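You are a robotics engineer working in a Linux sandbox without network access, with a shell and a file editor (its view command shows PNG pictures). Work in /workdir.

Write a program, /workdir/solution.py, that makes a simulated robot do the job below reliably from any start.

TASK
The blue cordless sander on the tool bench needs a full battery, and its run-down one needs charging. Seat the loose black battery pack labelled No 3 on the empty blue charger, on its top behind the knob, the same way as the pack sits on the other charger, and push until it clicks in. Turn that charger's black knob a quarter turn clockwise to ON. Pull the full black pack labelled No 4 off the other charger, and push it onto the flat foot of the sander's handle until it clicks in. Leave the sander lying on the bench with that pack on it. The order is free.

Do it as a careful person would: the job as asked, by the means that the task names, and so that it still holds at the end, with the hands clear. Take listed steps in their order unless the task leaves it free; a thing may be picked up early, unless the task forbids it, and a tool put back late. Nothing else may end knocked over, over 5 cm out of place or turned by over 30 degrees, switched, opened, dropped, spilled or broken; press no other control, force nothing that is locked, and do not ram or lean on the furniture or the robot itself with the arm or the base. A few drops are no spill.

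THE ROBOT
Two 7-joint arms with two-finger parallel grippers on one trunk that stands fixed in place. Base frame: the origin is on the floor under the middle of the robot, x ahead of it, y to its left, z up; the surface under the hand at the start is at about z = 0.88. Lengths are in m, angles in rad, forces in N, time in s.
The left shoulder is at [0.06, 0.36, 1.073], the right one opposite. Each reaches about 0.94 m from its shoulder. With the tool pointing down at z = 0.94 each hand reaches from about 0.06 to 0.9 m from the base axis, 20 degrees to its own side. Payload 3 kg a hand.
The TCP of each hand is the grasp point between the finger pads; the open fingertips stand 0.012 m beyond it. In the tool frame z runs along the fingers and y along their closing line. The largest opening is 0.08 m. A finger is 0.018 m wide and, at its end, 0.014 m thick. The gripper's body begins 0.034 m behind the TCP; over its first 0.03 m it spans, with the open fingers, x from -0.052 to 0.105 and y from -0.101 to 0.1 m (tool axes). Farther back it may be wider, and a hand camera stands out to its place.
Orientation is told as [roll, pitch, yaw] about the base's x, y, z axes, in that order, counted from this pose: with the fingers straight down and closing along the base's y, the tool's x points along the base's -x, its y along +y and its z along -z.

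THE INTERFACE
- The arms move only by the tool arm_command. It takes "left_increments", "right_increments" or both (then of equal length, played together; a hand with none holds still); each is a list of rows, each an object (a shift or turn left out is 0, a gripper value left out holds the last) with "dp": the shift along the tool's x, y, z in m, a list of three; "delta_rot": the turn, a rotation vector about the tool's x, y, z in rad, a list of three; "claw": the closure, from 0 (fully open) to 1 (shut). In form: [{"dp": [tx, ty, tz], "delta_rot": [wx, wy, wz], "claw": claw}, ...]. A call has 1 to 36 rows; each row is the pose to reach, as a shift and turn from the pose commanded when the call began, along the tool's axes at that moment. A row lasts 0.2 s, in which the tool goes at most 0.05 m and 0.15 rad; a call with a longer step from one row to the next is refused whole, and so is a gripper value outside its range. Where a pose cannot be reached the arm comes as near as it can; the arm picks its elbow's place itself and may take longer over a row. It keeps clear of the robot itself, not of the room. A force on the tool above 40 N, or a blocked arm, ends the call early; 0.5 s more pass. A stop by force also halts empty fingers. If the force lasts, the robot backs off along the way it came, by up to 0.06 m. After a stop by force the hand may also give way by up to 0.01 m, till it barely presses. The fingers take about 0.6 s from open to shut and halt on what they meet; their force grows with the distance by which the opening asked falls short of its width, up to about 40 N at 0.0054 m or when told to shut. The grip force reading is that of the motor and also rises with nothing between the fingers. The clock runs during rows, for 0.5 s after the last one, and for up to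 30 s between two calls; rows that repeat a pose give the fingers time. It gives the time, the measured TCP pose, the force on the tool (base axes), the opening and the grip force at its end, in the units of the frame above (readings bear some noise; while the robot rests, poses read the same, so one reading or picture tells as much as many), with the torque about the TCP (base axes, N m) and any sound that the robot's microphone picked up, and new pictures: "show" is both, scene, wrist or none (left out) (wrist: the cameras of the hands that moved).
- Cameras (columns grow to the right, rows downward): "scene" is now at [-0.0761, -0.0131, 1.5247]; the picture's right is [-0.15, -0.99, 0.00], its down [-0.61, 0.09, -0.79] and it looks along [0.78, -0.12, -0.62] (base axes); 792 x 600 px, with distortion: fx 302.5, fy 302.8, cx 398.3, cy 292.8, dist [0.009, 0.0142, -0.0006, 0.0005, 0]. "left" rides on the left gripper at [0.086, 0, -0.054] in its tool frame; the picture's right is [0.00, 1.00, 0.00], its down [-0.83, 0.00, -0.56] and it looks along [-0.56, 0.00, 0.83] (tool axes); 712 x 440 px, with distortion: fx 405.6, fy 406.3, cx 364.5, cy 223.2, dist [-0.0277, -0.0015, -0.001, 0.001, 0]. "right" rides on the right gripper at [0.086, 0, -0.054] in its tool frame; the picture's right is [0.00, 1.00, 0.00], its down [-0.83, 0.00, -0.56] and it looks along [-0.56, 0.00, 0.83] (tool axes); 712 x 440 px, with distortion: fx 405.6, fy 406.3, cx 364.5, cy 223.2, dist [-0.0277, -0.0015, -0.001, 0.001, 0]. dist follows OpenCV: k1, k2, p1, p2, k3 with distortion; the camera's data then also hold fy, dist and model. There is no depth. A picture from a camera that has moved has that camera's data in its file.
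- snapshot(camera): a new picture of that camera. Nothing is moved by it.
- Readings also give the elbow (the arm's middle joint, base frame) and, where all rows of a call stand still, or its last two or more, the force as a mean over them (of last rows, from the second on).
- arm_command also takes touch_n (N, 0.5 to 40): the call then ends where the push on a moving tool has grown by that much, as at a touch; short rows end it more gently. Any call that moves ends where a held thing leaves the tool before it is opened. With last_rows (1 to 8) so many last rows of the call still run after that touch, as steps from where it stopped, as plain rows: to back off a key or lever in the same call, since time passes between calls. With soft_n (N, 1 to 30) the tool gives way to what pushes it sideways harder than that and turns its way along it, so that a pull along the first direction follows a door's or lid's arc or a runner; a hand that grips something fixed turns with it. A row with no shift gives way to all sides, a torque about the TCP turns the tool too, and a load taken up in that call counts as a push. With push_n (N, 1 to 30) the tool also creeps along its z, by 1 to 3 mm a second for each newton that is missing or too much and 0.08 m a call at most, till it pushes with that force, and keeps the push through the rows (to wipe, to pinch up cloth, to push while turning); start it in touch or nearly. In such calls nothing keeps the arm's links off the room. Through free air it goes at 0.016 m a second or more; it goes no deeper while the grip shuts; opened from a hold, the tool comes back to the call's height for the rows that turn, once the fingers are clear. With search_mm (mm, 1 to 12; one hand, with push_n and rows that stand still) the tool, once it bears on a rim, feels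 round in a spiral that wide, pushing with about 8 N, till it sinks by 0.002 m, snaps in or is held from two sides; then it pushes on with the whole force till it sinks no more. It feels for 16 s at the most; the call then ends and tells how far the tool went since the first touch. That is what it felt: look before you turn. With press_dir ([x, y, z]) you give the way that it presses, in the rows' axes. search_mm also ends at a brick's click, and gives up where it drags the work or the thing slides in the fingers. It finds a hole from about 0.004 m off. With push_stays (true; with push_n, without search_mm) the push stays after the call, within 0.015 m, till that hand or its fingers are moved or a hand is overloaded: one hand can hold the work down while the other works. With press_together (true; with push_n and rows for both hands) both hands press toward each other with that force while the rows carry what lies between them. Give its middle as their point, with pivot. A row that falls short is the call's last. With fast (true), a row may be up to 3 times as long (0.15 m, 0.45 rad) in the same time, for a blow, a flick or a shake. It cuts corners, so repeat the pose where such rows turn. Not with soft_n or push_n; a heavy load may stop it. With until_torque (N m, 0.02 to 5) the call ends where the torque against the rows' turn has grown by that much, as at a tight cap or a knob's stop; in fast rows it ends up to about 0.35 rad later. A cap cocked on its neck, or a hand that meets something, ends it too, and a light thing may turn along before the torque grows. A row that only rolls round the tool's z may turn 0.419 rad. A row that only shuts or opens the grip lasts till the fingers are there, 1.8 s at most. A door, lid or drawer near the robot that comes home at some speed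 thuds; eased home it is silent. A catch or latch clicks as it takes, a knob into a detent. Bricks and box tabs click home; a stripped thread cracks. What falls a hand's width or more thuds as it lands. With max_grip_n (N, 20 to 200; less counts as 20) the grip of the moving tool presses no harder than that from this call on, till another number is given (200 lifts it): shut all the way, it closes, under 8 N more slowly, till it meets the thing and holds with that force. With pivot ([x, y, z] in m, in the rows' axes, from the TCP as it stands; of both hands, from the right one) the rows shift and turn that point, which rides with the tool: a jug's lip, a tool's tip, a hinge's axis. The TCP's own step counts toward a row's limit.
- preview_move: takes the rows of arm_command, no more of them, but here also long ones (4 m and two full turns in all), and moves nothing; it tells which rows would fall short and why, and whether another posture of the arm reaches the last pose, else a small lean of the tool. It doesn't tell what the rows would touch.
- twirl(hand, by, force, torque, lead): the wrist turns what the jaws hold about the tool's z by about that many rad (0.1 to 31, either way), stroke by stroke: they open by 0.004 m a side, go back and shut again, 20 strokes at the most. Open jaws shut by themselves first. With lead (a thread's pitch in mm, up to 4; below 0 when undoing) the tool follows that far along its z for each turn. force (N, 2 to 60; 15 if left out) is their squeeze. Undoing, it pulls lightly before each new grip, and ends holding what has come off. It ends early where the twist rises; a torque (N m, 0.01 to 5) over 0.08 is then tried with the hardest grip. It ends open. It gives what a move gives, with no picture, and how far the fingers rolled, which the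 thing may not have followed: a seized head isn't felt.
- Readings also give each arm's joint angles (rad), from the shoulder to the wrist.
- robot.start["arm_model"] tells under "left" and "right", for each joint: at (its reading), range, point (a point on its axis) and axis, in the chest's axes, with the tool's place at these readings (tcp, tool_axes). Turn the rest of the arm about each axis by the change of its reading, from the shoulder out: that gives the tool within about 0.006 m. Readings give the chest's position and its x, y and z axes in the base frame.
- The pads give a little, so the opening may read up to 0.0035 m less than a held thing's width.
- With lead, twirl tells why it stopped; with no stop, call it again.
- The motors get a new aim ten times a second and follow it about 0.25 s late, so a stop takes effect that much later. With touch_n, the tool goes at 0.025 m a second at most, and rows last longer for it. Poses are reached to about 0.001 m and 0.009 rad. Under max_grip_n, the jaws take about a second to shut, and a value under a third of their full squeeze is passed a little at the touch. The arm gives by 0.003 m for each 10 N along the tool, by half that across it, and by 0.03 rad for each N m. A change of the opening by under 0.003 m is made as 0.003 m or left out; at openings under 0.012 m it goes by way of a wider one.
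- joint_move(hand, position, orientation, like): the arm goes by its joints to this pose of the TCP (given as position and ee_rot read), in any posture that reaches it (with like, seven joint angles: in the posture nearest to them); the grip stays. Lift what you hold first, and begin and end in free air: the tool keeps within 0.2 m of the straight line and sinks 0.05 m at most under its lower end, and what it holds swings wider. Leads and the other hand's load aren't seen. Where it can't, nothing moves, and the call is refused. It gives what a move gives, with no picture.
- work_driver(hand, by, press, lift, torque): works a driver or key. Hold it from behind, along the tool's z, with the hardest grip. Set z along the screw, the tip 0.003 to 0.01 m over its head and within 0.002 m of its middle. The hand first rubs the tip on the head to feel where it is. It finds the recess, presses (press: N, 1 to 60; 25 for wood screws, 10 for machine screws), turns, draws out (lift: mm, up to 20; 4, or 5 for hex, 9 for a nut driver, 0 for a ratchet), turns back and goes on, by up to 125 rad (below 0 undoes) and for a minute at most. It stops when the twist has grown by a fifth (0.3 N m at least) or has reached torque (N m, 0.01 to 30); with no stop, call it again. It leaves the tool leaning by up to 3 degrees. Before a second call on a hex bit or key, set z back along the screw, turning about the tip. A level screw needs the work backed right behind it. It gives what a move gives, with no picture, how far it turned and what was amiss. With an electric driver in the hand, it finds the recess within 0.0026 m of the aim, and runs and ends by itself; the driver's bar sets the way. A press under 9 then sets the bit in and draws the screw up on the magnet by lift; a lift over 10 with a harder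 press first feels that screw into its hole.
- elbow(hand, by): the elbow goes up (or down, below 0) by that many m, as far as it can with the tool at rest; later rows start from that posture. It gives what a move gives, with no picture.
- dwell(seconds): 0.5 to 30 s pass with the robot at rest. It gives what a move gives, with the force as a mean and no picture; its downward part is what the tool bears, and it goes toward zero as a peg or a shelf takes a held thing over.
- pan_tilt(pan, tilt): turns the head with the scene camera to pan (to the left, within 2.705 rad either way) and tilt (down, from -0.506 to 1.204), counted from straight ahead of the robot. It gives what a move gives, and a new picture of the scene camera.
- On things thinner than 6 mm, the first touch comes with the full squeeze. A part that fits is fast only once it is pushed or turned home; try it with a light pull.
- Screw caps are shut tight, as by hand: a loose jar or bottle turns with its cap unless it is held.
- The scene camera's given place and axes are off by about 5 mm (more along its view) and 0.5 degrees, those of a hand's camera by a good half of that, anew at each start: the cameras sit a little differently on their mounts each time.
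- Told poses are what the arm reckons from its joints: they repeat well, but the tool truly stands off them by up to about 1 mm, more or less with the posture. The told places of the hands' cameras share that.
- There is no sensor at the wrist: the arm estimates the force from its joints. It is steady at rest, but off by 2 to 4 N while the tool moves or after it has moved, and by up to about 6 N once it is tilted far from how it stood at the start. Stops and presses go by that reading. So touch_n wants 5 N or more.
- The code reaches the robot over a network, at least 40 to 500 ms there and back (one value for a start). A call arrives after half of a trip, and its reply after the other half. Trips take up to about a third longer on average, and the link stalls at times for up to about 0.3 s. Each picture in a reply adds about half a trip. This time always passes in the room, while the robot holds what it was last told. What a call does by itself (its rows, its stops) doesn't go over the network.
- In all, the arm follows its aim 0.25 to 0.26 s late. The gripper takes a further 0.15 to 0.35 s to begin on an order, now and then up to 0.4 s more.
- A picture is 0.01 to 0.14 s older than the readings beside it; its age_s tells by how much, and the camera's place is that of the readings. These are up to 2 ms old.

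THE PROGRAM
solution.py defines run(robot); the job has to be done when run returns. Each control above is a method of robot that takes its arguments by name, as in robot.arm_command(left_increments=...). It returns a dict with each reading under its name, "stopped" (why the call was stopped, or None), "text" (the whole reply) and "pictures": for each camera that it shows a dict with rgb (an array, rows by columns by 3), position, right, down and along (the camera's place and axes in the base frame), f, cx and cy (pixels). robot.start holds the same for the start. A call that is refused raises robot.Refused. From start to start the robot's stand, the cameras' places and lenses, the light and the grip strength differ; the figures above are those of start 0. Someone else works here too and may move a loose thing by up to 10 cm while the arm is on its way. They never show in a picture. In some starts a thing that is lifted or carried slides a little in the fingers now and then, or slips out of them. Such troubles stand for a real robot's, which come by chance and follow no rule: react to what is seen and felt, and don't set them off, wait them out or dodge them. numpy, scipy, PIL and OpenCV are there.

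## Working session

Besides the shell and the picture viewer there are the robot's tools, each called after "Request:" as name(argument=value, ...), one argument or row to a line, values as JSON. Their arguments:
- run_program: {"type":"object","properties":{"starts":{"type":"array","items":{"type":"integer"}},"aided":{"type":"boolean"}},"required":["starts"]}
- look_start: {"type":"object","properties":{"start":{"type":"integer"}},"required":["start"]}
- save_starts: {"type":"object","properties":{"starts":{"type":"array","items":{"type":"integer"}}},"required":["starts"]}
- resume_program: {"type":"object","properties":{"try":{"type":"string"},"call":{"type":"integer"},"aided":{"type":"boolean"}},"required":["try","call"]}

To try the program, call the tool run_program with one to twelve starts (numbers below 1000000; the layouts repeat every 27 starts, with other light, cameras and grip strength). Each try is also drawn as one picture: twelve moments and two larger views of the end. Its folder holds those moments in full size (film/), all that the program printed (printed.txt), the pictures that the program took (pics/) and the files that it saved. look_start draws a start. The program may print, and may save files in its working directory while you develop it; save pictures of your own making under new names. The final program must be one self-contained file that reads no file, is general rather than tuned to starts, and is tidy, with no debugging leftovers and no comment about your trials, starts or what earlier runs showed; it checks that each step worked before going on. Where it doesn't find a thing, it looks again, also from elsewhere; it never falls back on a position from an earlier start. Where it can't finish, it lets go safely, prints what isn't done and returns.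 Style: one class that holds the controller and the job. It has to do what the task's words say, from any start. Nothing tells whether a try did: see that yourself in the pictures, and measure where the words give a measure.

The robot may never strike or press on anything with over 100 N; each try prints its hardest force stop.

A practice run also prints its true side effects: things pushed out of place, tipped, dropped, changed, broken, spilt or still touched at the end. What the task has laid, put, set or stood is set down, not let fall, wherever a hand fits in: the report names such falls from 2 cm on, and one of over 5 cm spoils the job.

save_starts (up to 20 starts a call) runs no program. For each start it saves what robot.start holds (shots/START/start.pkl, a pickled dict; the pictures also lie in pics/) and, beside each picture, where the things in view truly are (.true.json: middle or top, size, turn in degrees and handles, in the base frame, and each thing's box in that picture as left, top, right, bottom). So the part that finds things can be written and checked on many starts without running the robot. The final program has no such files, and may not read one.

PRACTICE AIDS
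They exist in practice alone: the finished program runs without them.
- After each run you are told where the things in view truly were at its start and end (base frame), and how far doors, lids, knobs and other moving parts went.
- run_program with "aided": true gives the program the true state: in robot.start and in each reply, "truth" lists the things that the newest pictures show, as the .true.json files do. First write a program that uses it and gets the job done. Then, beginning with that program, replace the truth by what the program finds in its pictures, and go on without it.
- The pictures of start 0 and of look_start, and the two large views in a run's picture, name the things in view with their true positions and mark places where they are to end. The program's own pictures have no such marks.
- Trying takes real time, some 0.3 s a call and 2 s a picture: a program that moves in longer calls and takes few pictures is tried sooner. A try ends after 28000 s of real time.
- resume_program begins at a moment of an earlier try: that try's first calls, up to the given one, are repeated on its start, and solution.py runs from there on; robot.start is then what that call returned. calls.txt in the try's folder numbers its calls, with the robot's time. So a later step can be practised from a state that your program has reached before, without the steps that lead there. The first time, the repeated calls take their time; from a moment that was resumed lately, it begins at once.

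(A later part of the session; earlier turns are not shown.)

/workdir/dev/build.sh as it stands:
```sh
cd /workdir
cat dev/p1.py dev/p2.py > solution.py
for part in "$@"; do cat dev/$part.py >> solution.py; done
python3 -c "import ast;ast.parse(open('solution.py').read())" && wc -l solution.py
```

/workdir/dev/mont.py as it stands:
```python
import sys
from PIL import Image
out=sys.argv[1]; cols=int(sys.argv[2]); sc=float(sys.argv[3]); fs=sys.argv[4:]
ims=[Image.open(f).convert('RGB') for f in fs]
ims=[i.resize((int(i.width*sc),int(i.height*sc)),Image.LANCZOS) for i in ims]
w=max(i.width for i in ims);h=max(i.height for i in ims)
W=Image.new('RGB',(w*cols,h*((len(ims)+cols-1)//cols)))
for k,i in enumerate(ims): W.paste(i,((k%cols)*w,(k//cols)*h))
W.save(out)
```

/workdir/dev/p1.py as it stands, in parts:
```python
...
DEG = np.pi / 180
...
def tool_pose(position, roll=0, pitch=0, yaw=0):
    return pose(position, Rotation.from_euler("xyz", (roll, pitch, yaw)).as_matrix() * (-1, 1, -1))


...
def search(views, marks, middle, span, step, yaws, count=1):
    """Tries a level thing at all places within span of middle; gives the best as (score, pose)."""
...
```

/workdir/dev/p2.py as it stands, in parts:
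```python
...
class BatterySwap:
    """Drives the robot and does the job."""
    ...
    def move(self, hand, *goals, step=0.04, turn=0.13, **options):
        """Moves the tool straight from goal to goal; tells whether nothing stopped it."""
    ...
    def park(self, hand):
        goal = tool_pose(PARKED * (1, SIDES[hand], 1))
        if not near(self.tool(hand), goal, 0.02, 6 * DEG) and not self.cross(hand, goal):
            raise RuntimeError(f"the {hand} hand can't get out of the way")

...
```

```bash
cd /workdir && for s in 0 1 2 3; do echo "== $s"; awk '/>lay_pack/{f=1} f' runs/012_start$s/log.txt | grep -E "=plan|=refit_pack|=pick_up|STOP|short|=fit_held| Tb" | sed -e "s/{'camera': '\(.\)[a-z]*'}/\1/" -e 's/held None//' | cut -c1-140 | head -$([ $s = 2 ] && echo 48 || echo 0); done; for s in 0 1 2 3 5; do echo "== $s"; grep -E "heard" runs/012_start$s/log.txt | cut -c1-150;  grep -E "snap.* T" runs/012_start$s/log.txt | sed -e "s/{'camera': '\(.\)[a-z]*'}/\1/" | head -7 | tr -s ' ' | tr '\n' ' '; echo; done
```

```text
== 0
== 1
== 2
   =plan (left,G20,<380.4 -105.4 910.0|0.0 0.0 30.0>)  6.3s
    =refit_pack True <629.9 280.0 960.1|0.0 0.0 89.9>  
    #84 snap l Tb(630 280 985 y-90 t0)
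    =fit_held_pack (0.993,<-0.9 -0.0 1.8|179.6 0.3 -0.1>)  
   =pick_up True  
     #87 snap l Tb(380 -105 924 y-150 t0)
     =fit_held_pack (0.937,<-1.4 -0.6 2.1|179.5 0.5 -0.2>)  
     #89 snap l Tb(382 -105 926 y-151 t1)
     =fit_held_pack (0.944,<-1.4 -0.4 2.2|179.5 0.5 -0.2>)  
    #90 arm_ {'touch_n': 7} l n19 t175 p[381.8,-105.3,911.2] r[-0.4,-0.1,-150.4] F[-1.8,0.3,-4.9] o72.0 STOP row 11 (left hand): TOUCH; the 
   =plan (left,G23,<380.4 -105.4 935.0|-150.0 90.0 0.0>)  5.1s
    #96 snap l Tb(382 -106 910 y-151 t0)
    =refit_pack True <381.6 -105.8 910.0|0.0 0.0 29.6>  
    #101 snap l Tb(382 -106 934 y-151 t0)
    =fit_held_pack (1.000,<15.5 -0.2 26.1|-179.9 -45.5 -0.1>)  
   =pick_up True  
     #104 snap l Tb(379 -104 949 y-145 t90)
     =fit_held_pack (0.986,<16.4 0.4 26.1|180.0 -45.6 0.0>)  
     #106 snap l Tb(380 -106 950 y-51 t90)
     =fit_held_pack (0.979,<16.1 0.0 26.3|180.0 -45.6 -0.0>)  
    #107 arm_ {'touch_n': 7} l n19 t207 p[374.9,-102.9,965.3] r[-0.1,-44.5,-29.9] F[0.1,2.2,-4.0] o72.0 STOP row 10 (left hand): TOUCH; the 
   #111 prev  left hand would fall short: row 7,8,9 (row 7: joint 1 at its end (1 is at the shoulder); short by 0.005 m and 0.087 rad; anoth
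   #113 prev  left hand would fall short: row 8,9 (row 8: joint 1 at its end (1 is at the shoulder); short by 0.015 m and 0.401 rad; another
   #115 prev  left hand would fall short: row 7,8,9 (row 7: joint 1 at its end (1 is at the shoulder); short by 0.003 m and 0.07 rad; anothe
   #117 prev  left hand would fall short: row 8,9 (row 8: joint 1 at its end (1 is at the shoulder); short by 0.012 m and 0.367 rad; another
   #119 prev  left hand would fall short: row 7,8,9 (row 7: joint 1 at its end (1 is at the shoulder); short by 0.006 m and 0.087 rad; anoth
   #121 prev  left hand would fall short: row 8,9 (row 8: joint 1 at its end (1 is at the shoulder); short by 0.02 m and 0.401 rad; another 
   #123 prev  left hand would fall short: row 8,9 (row 8: joint 1 at its end (1 is at the shoulder); short by 0.003 m and 0.087 rad; another
   #125 prev  left hand would fall short: row 8,9 (row 8: joint 1 at its end (1 is at the shoulder); short by 0.016 m and 0.367 rad; another
   #127 prev  left hand would fall short: row 7,8,9 (row 7: joint 1 at its end (1 is at the shoulder); short by 0.004 m and 0.07 rad; anothe
   #129 prev  left hand would fall short: row 8,9 (row 8: joint 1 at its end (1 is at the shoulder); short by 0.005 m and 0.105 rad; another
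   #131 prev  left hand would fall short: row 8,9 (row 8: joint 1 at its end (1 is at the shoulder); short by 0.011 m and 0.279 rad; another
   #133 prev  left hand would fall short: row 8,9 (row 8: joint 1 at its end (1 is at the shoulder); short by 0.024 m and 0.559 rad; another
   #135 prev  left hand would fall short: row 8,9 (row 8: joint 1 at its end (1 is at the shoulder); short by 0.019 m and 0.559 rad; another
   =plan (left,G47,<360.4 -65.4 916.0|-90.0 0.0 0.0>)  6.8s
    #139 snap l Tb(380 -106 935 y-16 t90)
    =refit_pack True <379.2 -110.6 935.0|155.5 -90.0 0.0>  
   =pick_up False  
   #141 prev  left hand would fall short: row 6,7,8 (row 6: joint 1 at its end (1 is at the shoulder); short by 0.01 m and 0.524 rad; anothe
   #143 prev  left hand would fall short: row 6,7,8 (row 6: joint 1 at its end (1 is at the shoulder); short by 0.004 m and 0.227 rad; anoth
   #145 prev  left hand would fall short: row 6,7,8 (row 6: joint 1 at its end (1 is at the shoulder); short by 0.011 m and 0.506 rad; anoth
   #147 prev  left hand would fall short: row 6,7,8 (row 6: joint 1 at its end (1 is at the shoulder); short by 0.01 m and 0.506 rad; anothe
   #149 prev  left hand would fall short: row 6 (row 6: joint 1 at its end (1 is at the shoulder); short by 0.002 m and 0.052 rad; another p
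   #151 prev  left hand would fall short: row 6,7,8 (row 6: joint 1 at its end (1 is at the shoulder); short by 0.01 m and 0.506 rad; anothe
   =plan (left,G29,<352.7 -66.5 916.0|-90.0 0.0 15.0>)  7.2s
    =refit_pack False <379.2 -110.6 935.0|155.5 -90.0 0.0>  
     =refit_pack True <381.8 -104.7 935.0|-150.1 90.0 0.0>  
   =pick_up False  
== 3
== 0
    #57 arm_  r n2 t126 p[630.4,-30.2,961.6] r[0.0,-0.2,90.0] F[-4.4,-1.0,21.6] o72.0 !heard: snap
  #67 arm_ {'until_torque': 0.8} r n22 t149 p[541.1,-65.5,960.8] r[0.1,0.0,-45.8] F[-2.0,0.0,-0.2] o11.2 STOP row 22 (right hand): the torque grew by 
    #81 arm_  l n10 t184 p[629.6,230.0,986.5] r[0.1,-0.1,-89.6] F[-2.0,-0.9,-5.9] o72.0 !heard: pop
 #6 snap l Tb(630 230 960 y-90 t0)  #8 snap l Tb(420 -170 910 y0 t0)  #45 snap r Tb(420 -171 935 y0 t0)  #48 snap r Tb(632 -31 975 y-90 t1)  #50 snap r Tb(630 -31 975 y-90 t0)  #62 snap r Tb(630 -30 960 y-90 t0)  #82 snap l Tb(629 230 985 y-90 t0) 
== 1
    #59 arm_  r n2 t111 p[629.9,70.1,980.7] r[-0.3,-0.2,90.0] F[-8.4,-3.6,22.3] o72.0 !heard: snap
  #69 arm_ {'until_torque': 0.8} r n23 t131 p[539.9,34.5,959.9] r[-0.1,0.0,-45.1] F[-0.7,1.0,0.2] o10.9 STOP row 23 (right hand): the torque grew by t
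    #84 arm_  l n10 t163 p[629.0,329.9,984.0] r[-0.2,0.0,-89.9] F[-0.5,-0.3,-4.9] o72.0 !heard: pop
 #8 snap l Tb(420 -70 910 y0 t0)  #46 snap r Tb(420 -71 915 y0 t0)  #49 snap r Tb(633 69 977 y-90 t1)  #51 snap r Tb(630 70 975 y-90 t0)  #64 snap r Tb(630 70 960 y-90 t0)  #85 snap l Tb(629 330 964 y-90 t0)  #88 snap l Tb(382 -57 923 y-150 t4) 
== 2
    #59 arm_  r n2 t112 p[629.7,20.2,961.0] r[0.0,-0.3,90.2] F[-4.2,-4.1,22.6] o72.0 !heard: snap
  #69 arm_ {'until_torque': 0.8} r n22 t132 p[539.8,-15.0,961.4] r[0.0,-0.1,-45.1] F[-0.1,-0.6,-0.1] o10.9 STOP row 22 (right hand): the torque grew b
    #83 arm_  l n10 t164 p[629.9,280.7,986.7] r[0.1,0.0,-90.0] F[0.2,1.7,-6.8] o72.0 !heard: pop
 #6 snap l Tb(630 280 960 y-90 t0)  #8 snap l Tb(420 -120 910 y0 t0)  #46 snap r Tb(420 -121 935 y0 t0)  #49 snap r Tb(632 19 974 y-90 t0)  #51 snap r Tb(630 20 976 y-90 t0)  #64 snap r Tb(630 20 960 y-90 t0)  #84 snap l Tb(630 280 985 y-90 t0) 
== 3
    #57 arm_  r n2 t116 p[630.1,-29.0,960.6] r[0.2,0.0,90.0] F[-7.3,-4.9,24.2] o72.0 !heard: snap
  #67 arm_ {'until_torque': 0.8} r n22 t137 p[539.4,-64.8,960.6] r[0.0,0.0,-45.1] F[2.4,0.6,-0.4] o11.0 STOP row 22 (right hand): the torque grew by t
    #81 arm_  l n10 t168 p[630.5,229.5,986.6] r[0.1,-0.1,-90.2] F[-1.1,1.0,-6.2] o72.0 !heard: pop
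 #6 snap l Tb(630 230 960 y-90 t0)  #8 snap l Tb(420 -170 910 y0 t0)  #46 snap r Tb(420 -170 935 y0 t0)  #49 snap r Tb(630 -31 976 y-90 t0)  #62 snap r Tb(630 -30 960 y-90 t0)  #82 snap l Tb(631 230 985 y-90 t0)  #85 snap l Tb(380 106 926 y-30 t0) 
== 5
    #58 arm_  r n2 t123 p[630.0,21.0,961.1] r[-0.1,0.1,90.2] F[-4.6,-1.3,20.3] o72.0 !heard: snap
  #68 arm_ {'until_torque': 0.8} r n22 t145 p[539.8,-15.1,960.8] r[-0.1,-0.1,-45.7] F[-0.6,-0.8,1.8] o11.0 STOP row 22 (right hand): the torque grew b
    #82 arm_  l n10 t179 p[630.2,280.2,986.6] r[-0.2,0.2,-90.1] F[-1.0,-0.5,-6.3] o72.0 !heard: pop
 #6 snap l Tb(630 280 960 y-90 t0)  #8 snap l Tb(420 -120 910 y0 t0)  #46 snap r Tb(420 -119 935 y0 t0)  #49 snap r Tb(629 21 975 y-90 t1)  #51 snap r Tb(630 20 975 y-90 t0)  #63 snap r Tb(630 20 960 y-90 t0)  #83 snap l Tb(630 280 961 y-90 t0) 
```

```bash
cd /workdir
ls runs/012_start2/pics | grep png | tail -22 | tr '\n' ' '; ls runs/012_start5/film; tail -3 runs/012_start5/calls.txt | cut -c1-300; for s in 0 1 3; do echo "== $s"; awk '/>lay_pack/{f=1} f' runs/012_start$s/log.txt | grep -E "=plan|=refit_pack|=pick_up|short|=fit_held| Tb|>recover" | sed -e "s/{'camera': '\(.\)[a-z]*'}/\1/" -e 's/held None//' -e 's/.*prev *\(.\).*(row [0-9]*: \([a-z ]*[0-9,]*\).*/\1:\2/' | uniq -c | cut -c5-120 | sed -n "$([ $s = 1 ] && echo 1,44p || echo 19,34p)"; done
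```

```text
130_left.png 164_left.png 181_left.png 186_right.png 193_left.png 197_left.png 206_right.png 213_left.png 217_left.png 222_right.png 229_left.png 233_left.png 238_right.png 244_left.png 249_left.png 253_right.png 260_left.png 264_left.png 269_right.png 275_left.png 280_left.png 288_right.png 00_0s.png
01_9s.png
02_36s.png
03_58s.png
04_70s.png
05_82s.png
06_95s.png
07_117s.png
08_138s.png
09_174s.png
10_217s.png
11_252s.png
133 247.9 s preview_move
134 248.2 s preview_move
135 251.8 s arm_command
== 0
  1     #111 snap r Tb(378 105 935 y75 t90)
  1     =refit_pack False <379.3 104.7 935.5|30.0 -90.0 0.0>  
  1      =refit_pack True <377.8 103.7 935.0|30.1 -90.0 0.0>  
  1    =pick_up False  
  1    =plan (right,G29,<376.5 -199.9 915.6|-90.0 0.0 30.0>)  6.5s
  1     =refit_pack False <377.8 103.7 935.0|30.1 -90.0 0.0>  
  1      =refit_pack True <378.1 103.9 935.0|30.2 -90.0 0.0>  
  1    =pick_up False  
  1    =plan (right,G29,<376.5 -199.9 915.6|-90.0 0.0 30.0>)  5.8s
  1     =refit_pack False <378.1 103.9 935.0|30.2 -90.0 0.0>  
  1      =refit_pack True <378.0 103.9 935.0|30.0 -90.0 0.0>  
  1    =pick_up False  
  1    =plan (right,G29,<376.5 -199.9 915.6|-90.0 0.0 30.0>)  4.0s
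  1     =refit_pack False <378.0 103.9 935.0|30.0 -90.0 0.0>  
  1      =refit_pack True <377.7 103.9 935.0|30.1 -90.0 0.0>  
  1    =pick_up False  
== 1
  1    =plan (left,G20,<380.8 -56.2 909.1|0.0 0.0 30.0>)  5.9s
  1     =refit_pack True <629.5 329.7 960.1|0.0 0.0 90.2>  
  1     #85 snap l Tb(629 330 964 y-90 t0)
  1     =fit_held_pack (0.730,<-0.2 0.3 17.6|179.1 3.8 -0.1>)  
  1    =pick_up True  
  1      #88 snap l Tb(382 -57 923 y-150 t4)
  1      =fit_held_pack (0.673,<-0.8 0.2 18.1|178.0 4.6 -0.1>)  
  1      #90 snap l Tb(381 -56 922 y-150 t5)
  1      =fit_held_pack (0.653,<-0.6 0.7 18.3|177.3 4.3 -0.3>)  
  1    =plan (left,G23,<380.8 -56.2 934.1|-150.0 90.0 0.0>)  5.6s
  1     #97 snap l Tb(379 -57 910 y-149 t0)
  1     =refit_pack True <378.8 -56.0 909.6|0.0 0.0 30.9>  
  1     #102 snap l Tb(380 -56 935 y-149 t0)
  1     =fit_held_pack (1.000,<17.4 -0.5 26.0|-179.9 -45.1 -0.1>)  
  1    =pick_up True  
  1     >recover left
  1       #109 snap r Tb(366 -80 910 y-91 t0)
  1       =refit_pack True <367.7 -80.8 909.6|0.0 0.0 89.5>  
  1    =plan (right,G5,<381.0 73.8 934.1|30.0 -90.0 0.0>)  5.8s
  1     =refit_pack True <366.7 -82.0 909.6|0.0 0.0 89.4>  
  1     #118 snap r Tb(366 -81 934 y-91 t0)
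  1     =fit_held_pack (1.000,<17.1 -0.8 27.0|-179.8 45.2 -179.7>)  
  1    =pick_up True  
  1      #121 snap r Tb(380 74 950 y-148 t89)
  1      =fit_held_pack (0.821,<16.0 -1.0 25.6|-180.0 47.8 -179.8>)  
  1      #123 snap r Tb(380 75 948 y-158 t88)
  1      =fit_held_pack (0.834,<15.9 -1.0 25.9|179.9 47.7 -179.9>)  
  1    =plan (right,G29,<375.8 -100.2 915.1|-90.0 0.0 29.9>)  4.3s
  1     #130 snap r Tb(379 75 935 y104 t90)
  1     =refit_pack False <381.0 73.8 934.1|30.0 -90.0 0.0>  
  1      =refit_pack True <379.8 75.1 934.6|29.8 -90.0 0.0>  
  1    =pick_up False  
  1    =plan (right,G29,<375.8 -100.2 915.1|-90.0 0.0 29.9>)  5.4s
  1     =refit_pack True <378.9 78.0 934.6|-25.9 90.0 0.0>  
  1    =pick_up False  
  1    =plan (right,G47,<360.9 23.8 915.1|-90.0 0.0 -0.1>)  5.8s
  1     =refit_pack False <378.9 78.0 934.6|-25.9 90.0 0.0>  
  1      =refit_pack True <380.0 74.9 934.6|29.7 -90.0 0.0>  
  1    =pick_up False  
  1    =plan (right,G29,<375.8 -100.2 915.1|-90.0 0.0 29.9>)  5.1s
  1     =refit_pack True <378.7 78.4 934.6|-25.9 90.0 0.0>  
  1    =pick_up False  
  1    =plan (right,G47,<360.9 23.8 915.1|-90.0 0.0 -0.1>)  5.6s
  1     =refit_pack False <378.7 78.4 934.6|-25.9 90.0 0.0>  
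== 3
  1     #111 snap r Tb(379 105 935 y36 t90)
  1     =refit_pack False <380.2 105.9 935.4|30.0 -90.0 0.0>  
  1      =refit_pack True <381.4 103.0 934.7|29.8 -90.0 0.0>  
  1    =pick_up False  
  1    =plan (right,G29,<374.8 -199.8 914.9|-90.0 0.0 30.2>)  4.5s
  1     =refit_pack False <381.4 103.0 934.7|29.8 -90.0 0.0>  
  1      =refit_pack True <381.0 103.2 934.7|29.8 -90.0 0.0>  
  1    =pick_up False  
  1    =plan (right,G29,<374.8 -199.8 914.9|-90.0 0.0 30.2>)  5.1s
  1     =refit_pack False <381.0 103.2 934.7|29.8 -90.0 0.0>  
  1      =refit_pack True <380.8 103.7 934.7|30.0 -90.0 0.0>  
  1    =pick_up False  
  1    =plan (right,G29,<374.8 -199.8 914.9|-90.0 0.0 30.2>)  5.4s
  1     =refit_pack False <380.8 103.7 934.7|30.0 -90.0 0.0>  
  1      =refit_pack True <381.0 103.4 934.7|29.8 -90.0 0.0>  
  1    =pick_up False  
```

```bash
cd /workdir && mkdir -p data/r12 && for s in 0 1 2 3; do mkdir -p data/r12/s$s; cp runs/012_start$s/pics/* runs/012_start$s/log.txt data/r12/s$s/; done; ls runs/012_start1/pics | grep png | tr '\n' ' '; echo; grep -n -A14 ">set_down left,G23" runs/012_start1/log.txt | cut -c1-220 | head -16; ls runs/012_start0/pics | grep png | sed -n '24,34p' | tr '\n' ' '
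```

```text
000_left.png 000_right.png 000_scene.png 004_scene.png 005_scene.png 007_left.png 010_left.png 012_left.png 015_left.png 017_left.png 023_right.png 025_right.png 028_right.png 030_right.png 033_right.png 035_scene.png 036_scene.png 038_right.png 041_scene.png 042_scene.png 045_right.png 052_right.png 058_right.png 062_right.png 064_right.png 080_right.png 092_right.png 099_left.png 105_left.png 109_left.png 111_left.png 119_left.png 125_left.png 133_right.png 138_right.png 144_right.png 147_right.png 149_right.png 157_right.png 160_right.png 164_right.png 169_right.png 171_right.png 176_right.png 180_right.png 182_right.png 187_right.png 189_right.png 194_right.png 198_right.png 202_right.png 209_right.png 213_right.png 218_right.png 220_right.png 224_right.png 229_right.png 231_right.png 
169:   >set_down left,G23,<380.8 -56.2 934.1|-150.0 90.0 0.0>
170-    >hover left,G23,<380.8 -56.2 934.1|-150.0 90.0 0.0>
171-     #103 arm_  l n20 t199 p[366.0,-60.0,1000.8] r[0.1,-10.3,-76.2] F[1.1,1.1,-2.0] o15.1 STOP row 17 (left hand): the held thing left the tool; the commanded pose is now the measured o
172-    =hover False  
173-    >recover left
174-     >let_go left
175-      #104 arm_  l n1 t201 p[366.4,-60.3,1000.9] r[0.1,-10.3,-76.2] F[0.5,1.4,-2.2] o80.1
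176-      #105 arm_  l n5 t202 p[362.8,-47.4,1074.8] r[0.1,-10.4,-76.2] F[0.1,1.1,0.1] o80.1
177-     >find_pack 
178-      #106 arm_  l n20 t207 p[380.8,519.5,1281.0] r[0.4,0.1,0.1] F[-0.2,0.5,-2.0] o80.1
179-      #107 arm_  l n1 t208 p[380.8,519.4,1281.0] r[0.4,0.1,0.1] F[-0.4,0.5,-1.9] o80.1
180-      #108 arm_  r n17 t212 p[342.7,-81.2,1096.8] r[0.2,10.0,60.0] F[-0.5,-1.3,0.6] o80.1
181-      #109 snap {'camera': 'right'} Tb(366 -80 910 y-91 t0)
182-      =fit_pack (0.892,<367.7 -80.8 906.3|0.0 0.0 89.5>)  
183-      =fit_pack (-0.010,<359.9 -81.8 933.4|90.0 0.0 -90.4>)  
063_right.png 065_right.png 080_right.png 092_right.png 098_left.png 104_left.png 108_left.png 118_right.png 124_right.png 128_right.png 130_right.png 
```

```bash
cd /workdir && ls runs/012_start0/pics | grep png | sed -n '35,38p' | tr '\n' ' '; python3 dev/mont.py pics/m.png 3 0.6 runs/012_start1/pics/{157,160,164}_right.png runs/012_start2/pics/{164,181}_left.png runs/012_start5/film/11_252s.png
```

```text
138_right.png 143_left.png 150_right.png 155_left.png 
```

View /workdir/pics/m.png

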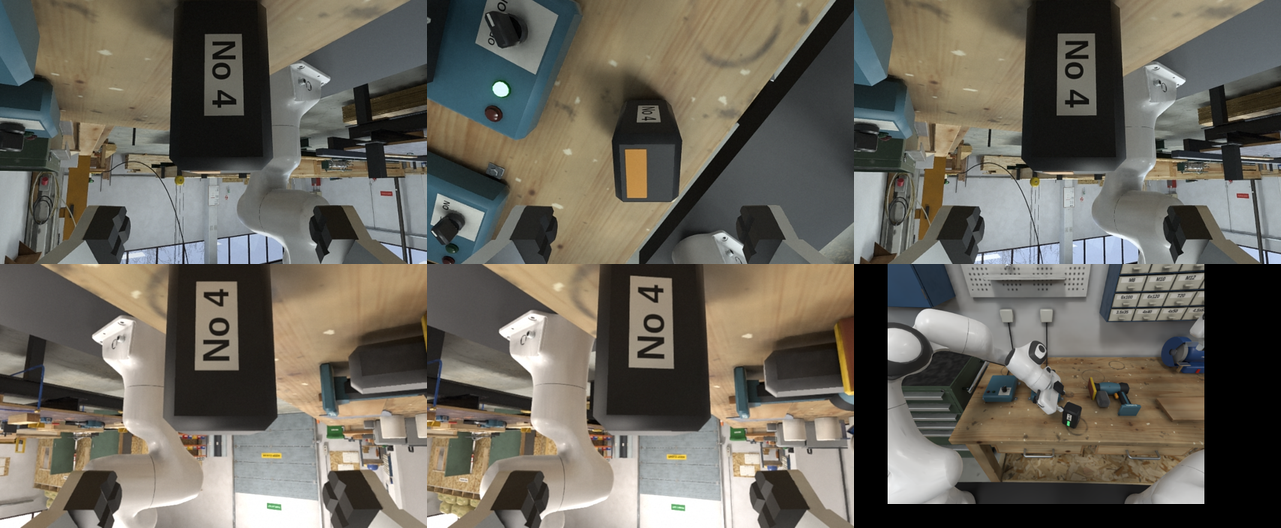

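```bash
cd /workdir && python3 - <<'EOF'
import re
L=[]
for l in open('runs/012_start5/log.txt'):
    m=re.search(r' l n\d+ t\d+ p(\[.*?\]) r(\[.*?\])',l)
    if m:
        v=eval(m[1])+eval(m[2])
        if not L or max(abs(a-b) for a,b in zip(v,L[-1]))>30: L.append(v)
L=L[:-1]
open('dev/x2.py','w').write('''
SEQ=%r
def run(robot):
    job = BatterySwap(robot); f=open("log.txt","w")
    job.park("right")
    def show(t): print(t, np.round(np.array(job.state["left_joint angles"])/DEG).astype(int).tolist(), job.state["left_elbow"], "SHORT" if "out of reach" in job.state["text"] else "", file=f)
    for v in SEQ+[[390,-90,966,0,-45,-120],[350,-160,928,0,45,-150]]:
        z=max(v[2],1030)
        job.move("left", tool_pose(np.array([v[0],v[1],z])/1e3,*np.array(v[3:])*DEG)); show(np.round(v).astype(int).tolist())
    job.park("left"); show("park")
    job.move("left", tool_pose((.35,-.16,1.03),0,45*DEG,-150*DEG)); show("direct")
    job.park("left"); show("park")
    for p in ((.38,.52,1.28),(.5,.55,1.25),(.55,.55,1.2)):
        job.state=robot.joint_move(hand="left",position=list(p),orientation=[0,0,0],like=[-0.4,0.2,0,1.6,0,1.8,-0.4]); show(("jm",p))
        job.move("left", tool_pose((.35,-.16,1.03),0,45*DEG,-150*DEG)); show("direct")
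        job.move("left", tool_pose(p)); show("back")
'''%L)
print(len(L))
EOF
sh dev/build.sh x2
```

```text
17
1061 solution.py
```

Request:
run_program(
  starts=[5],
  aided=true,
)

```text
start 5: the program crashed; ended at 54 s after 22 calls; force stops 0; side effects: none; picture: runs/013_start5/film.png
truly, at the start (base frame, m): right battery charger middle [0.75, 0.02, 1.055], turned -90.0 degrees; right battery charger switch middle [0.54, -0.015, 0.945], turned to 0.0 degrees (shut 0.0, open 90.0); left battery charger middle [0.75, 0.28, 1.055], turned -90.0 degrees; cordless sander middle [0.528, -0.34, 0.916], turned -90.0 degrees; left battery charger switch middle [0.54, 0.245, 0.945], turned to 90.0 degrees (shut 0.0, open 90.0)
truly, at the end (base frame, m): right battery charger middle [0.75, 0.02, 1.055], turned -90.0 degrees; right battery charger switch middle [0.54, -0.015, 0.945], turned to 0.0 degrees (shut 0.0, open 90.0); left battery charger middle [0.75, 0.28, 1.055], turned -90.0 degrees; cordless sander middle [0.528, -0.34, 0.916], turned -90.0 degrees; battery pack middle [0.42, -0.12, 0.91], turned 0.0 degrees; left battery charger switch middle [0.54, 0.245, 0.945], turned to 90.0 degrees (shut 0.0, open 90.0); drivers drawer middle [0.524, 0.05, 0.751], slid to 0.0 (shut 0.0, open 0.337); battery pack middle [0.63, 0.28, 0.96], turned -90.0 degrees; cordless sander trigger middle [0.522, -0.361, 0.916], slid to -0.0 (shut 0.0, open 0.006)
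truly, parts that move: right battery charger switch turns from 0 (shut) to 90 (open) degrees: 0 at the start, 0 to 0 on the way, 0 at the end; left battery charger switch turns from 0 (shut) to 90 (open) degrees: 90 at the start, 90 to 90 on the way, 90 at the end; cordless sander trigger slides from 0 (shut) to 6 (open) mm: -0 at the start, -0 to -0 on the way, -0 at the end; drivers drawer slides from 0 (shut) to 337 (open) mm: 0 at the start, 0 to 0 on the way, 0 at the end
Traceback (most recent call last):
  File "solution.py", line 1055, in run
    job.park("left"); show("park")
    ~~~~~~~~^^^^^^^^
  File "solution.py", line 584, in park
    raise RuntimeError(f"the {hand} hand can't get out of the way")
RuntimeError: the left hand can't get out of the way
```

```bash
cd /workdir; cat runs/013_start5/log.txt
```

```text
[380, 520, 1280, 0, 0, 0] [0, -36, -17, 120, -10, 95, -15] [-0.065, 0.3839, 1.3742] 
[560, 340, 1141, 0, 20, 0] [8, 2, -6, 103, 1, 95, 2] [0.156, 0.3551, 1.3849] 
[523, 220, 1043, 0, 0, 50] [12, -9, 5, 133, 1, 56, 67] [0.089, 0.3471, 1.398] 
[568, 224, 1050, 0, 30, -30] [14, 16, 4, 98, -7, 95, -11] [0.2209, 0.3141, 1.354] 
[553, 235, 1059, 0, 0, -110] [12, -6, 2, 127, 0, 58, -96] [0.1079, 0.347, 1.3961] 
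[524, 206, 1100, 0, 0, -45] [10, -11, 8, 127, 2, 65, -28] [0.076, 0.3451, 1.3989] 
[380, 520, 1280, 0, 0, 0] [-9, -35, -12, 121, -7, 94, -19] [-0.058, 0.3589, 1.377] 
[630, 279, 1036, 0, 0, -90] [15, 7, -7, 115, 1, 58, -83] [0.177, 0.3391, 1.3771] 
[631, 280, 961, 0, 0, -90] [14, 7, -7, 116, 1, 57, -83] [0.18, 0.3391, 1.376] 
[419, -42, 1039, 0, 1, -140] [34, 1, 14, 123, -1, 56, -91] [0.117, 0.2971, 1.3881] 
[380, -102, 950, 0, 1, -150] [38, 5, 18, 119, -3, 56, -92] [0.1279, 0.2741, 1.3807] 
[379, -103, 1009, 0, 0, -150] [37, 5, 18, 119, -2, 57, -93] [0.129, 0.2751, 1.3813] 
[307, -146, 969, 0, 45, -150] [55, 14, 24, 111, -48, 80, -51] [0.118, 0.2178, 1.361] 
[354, -119, 916, 0, 45, -150] [51, 11, 21, 115, -50, 75, -55] [0.122, 0.2348, 1.368] 
[351, -95, 1011, -1, -23, -57] [38, -7, 19, 141, 8, 23, -6] [0.0742, 0.314, 1.3959] 
[350, -88, 978, -2, -44, -28] [-7, -16, 60, 145, -56, 5, 83] [0.0192, 0.283, 1.3878] 
[306, -62, 1024, 0, -43, -29] [11, -23, 47, 154, -47, 6, 77] [-0.024, 0.315, 1.3851] 
[390, -90, 966, 0, -45, -120] [-14, 32, 64, 108, -164, -33, 107] [0.271, 0.337, 1.321] SHORT
[350, -160, 928, 0, 45, -150] [-14, 32, 64, 108, -164, -33, 107] [0.271, 0.337, 1.321] SHORT
```

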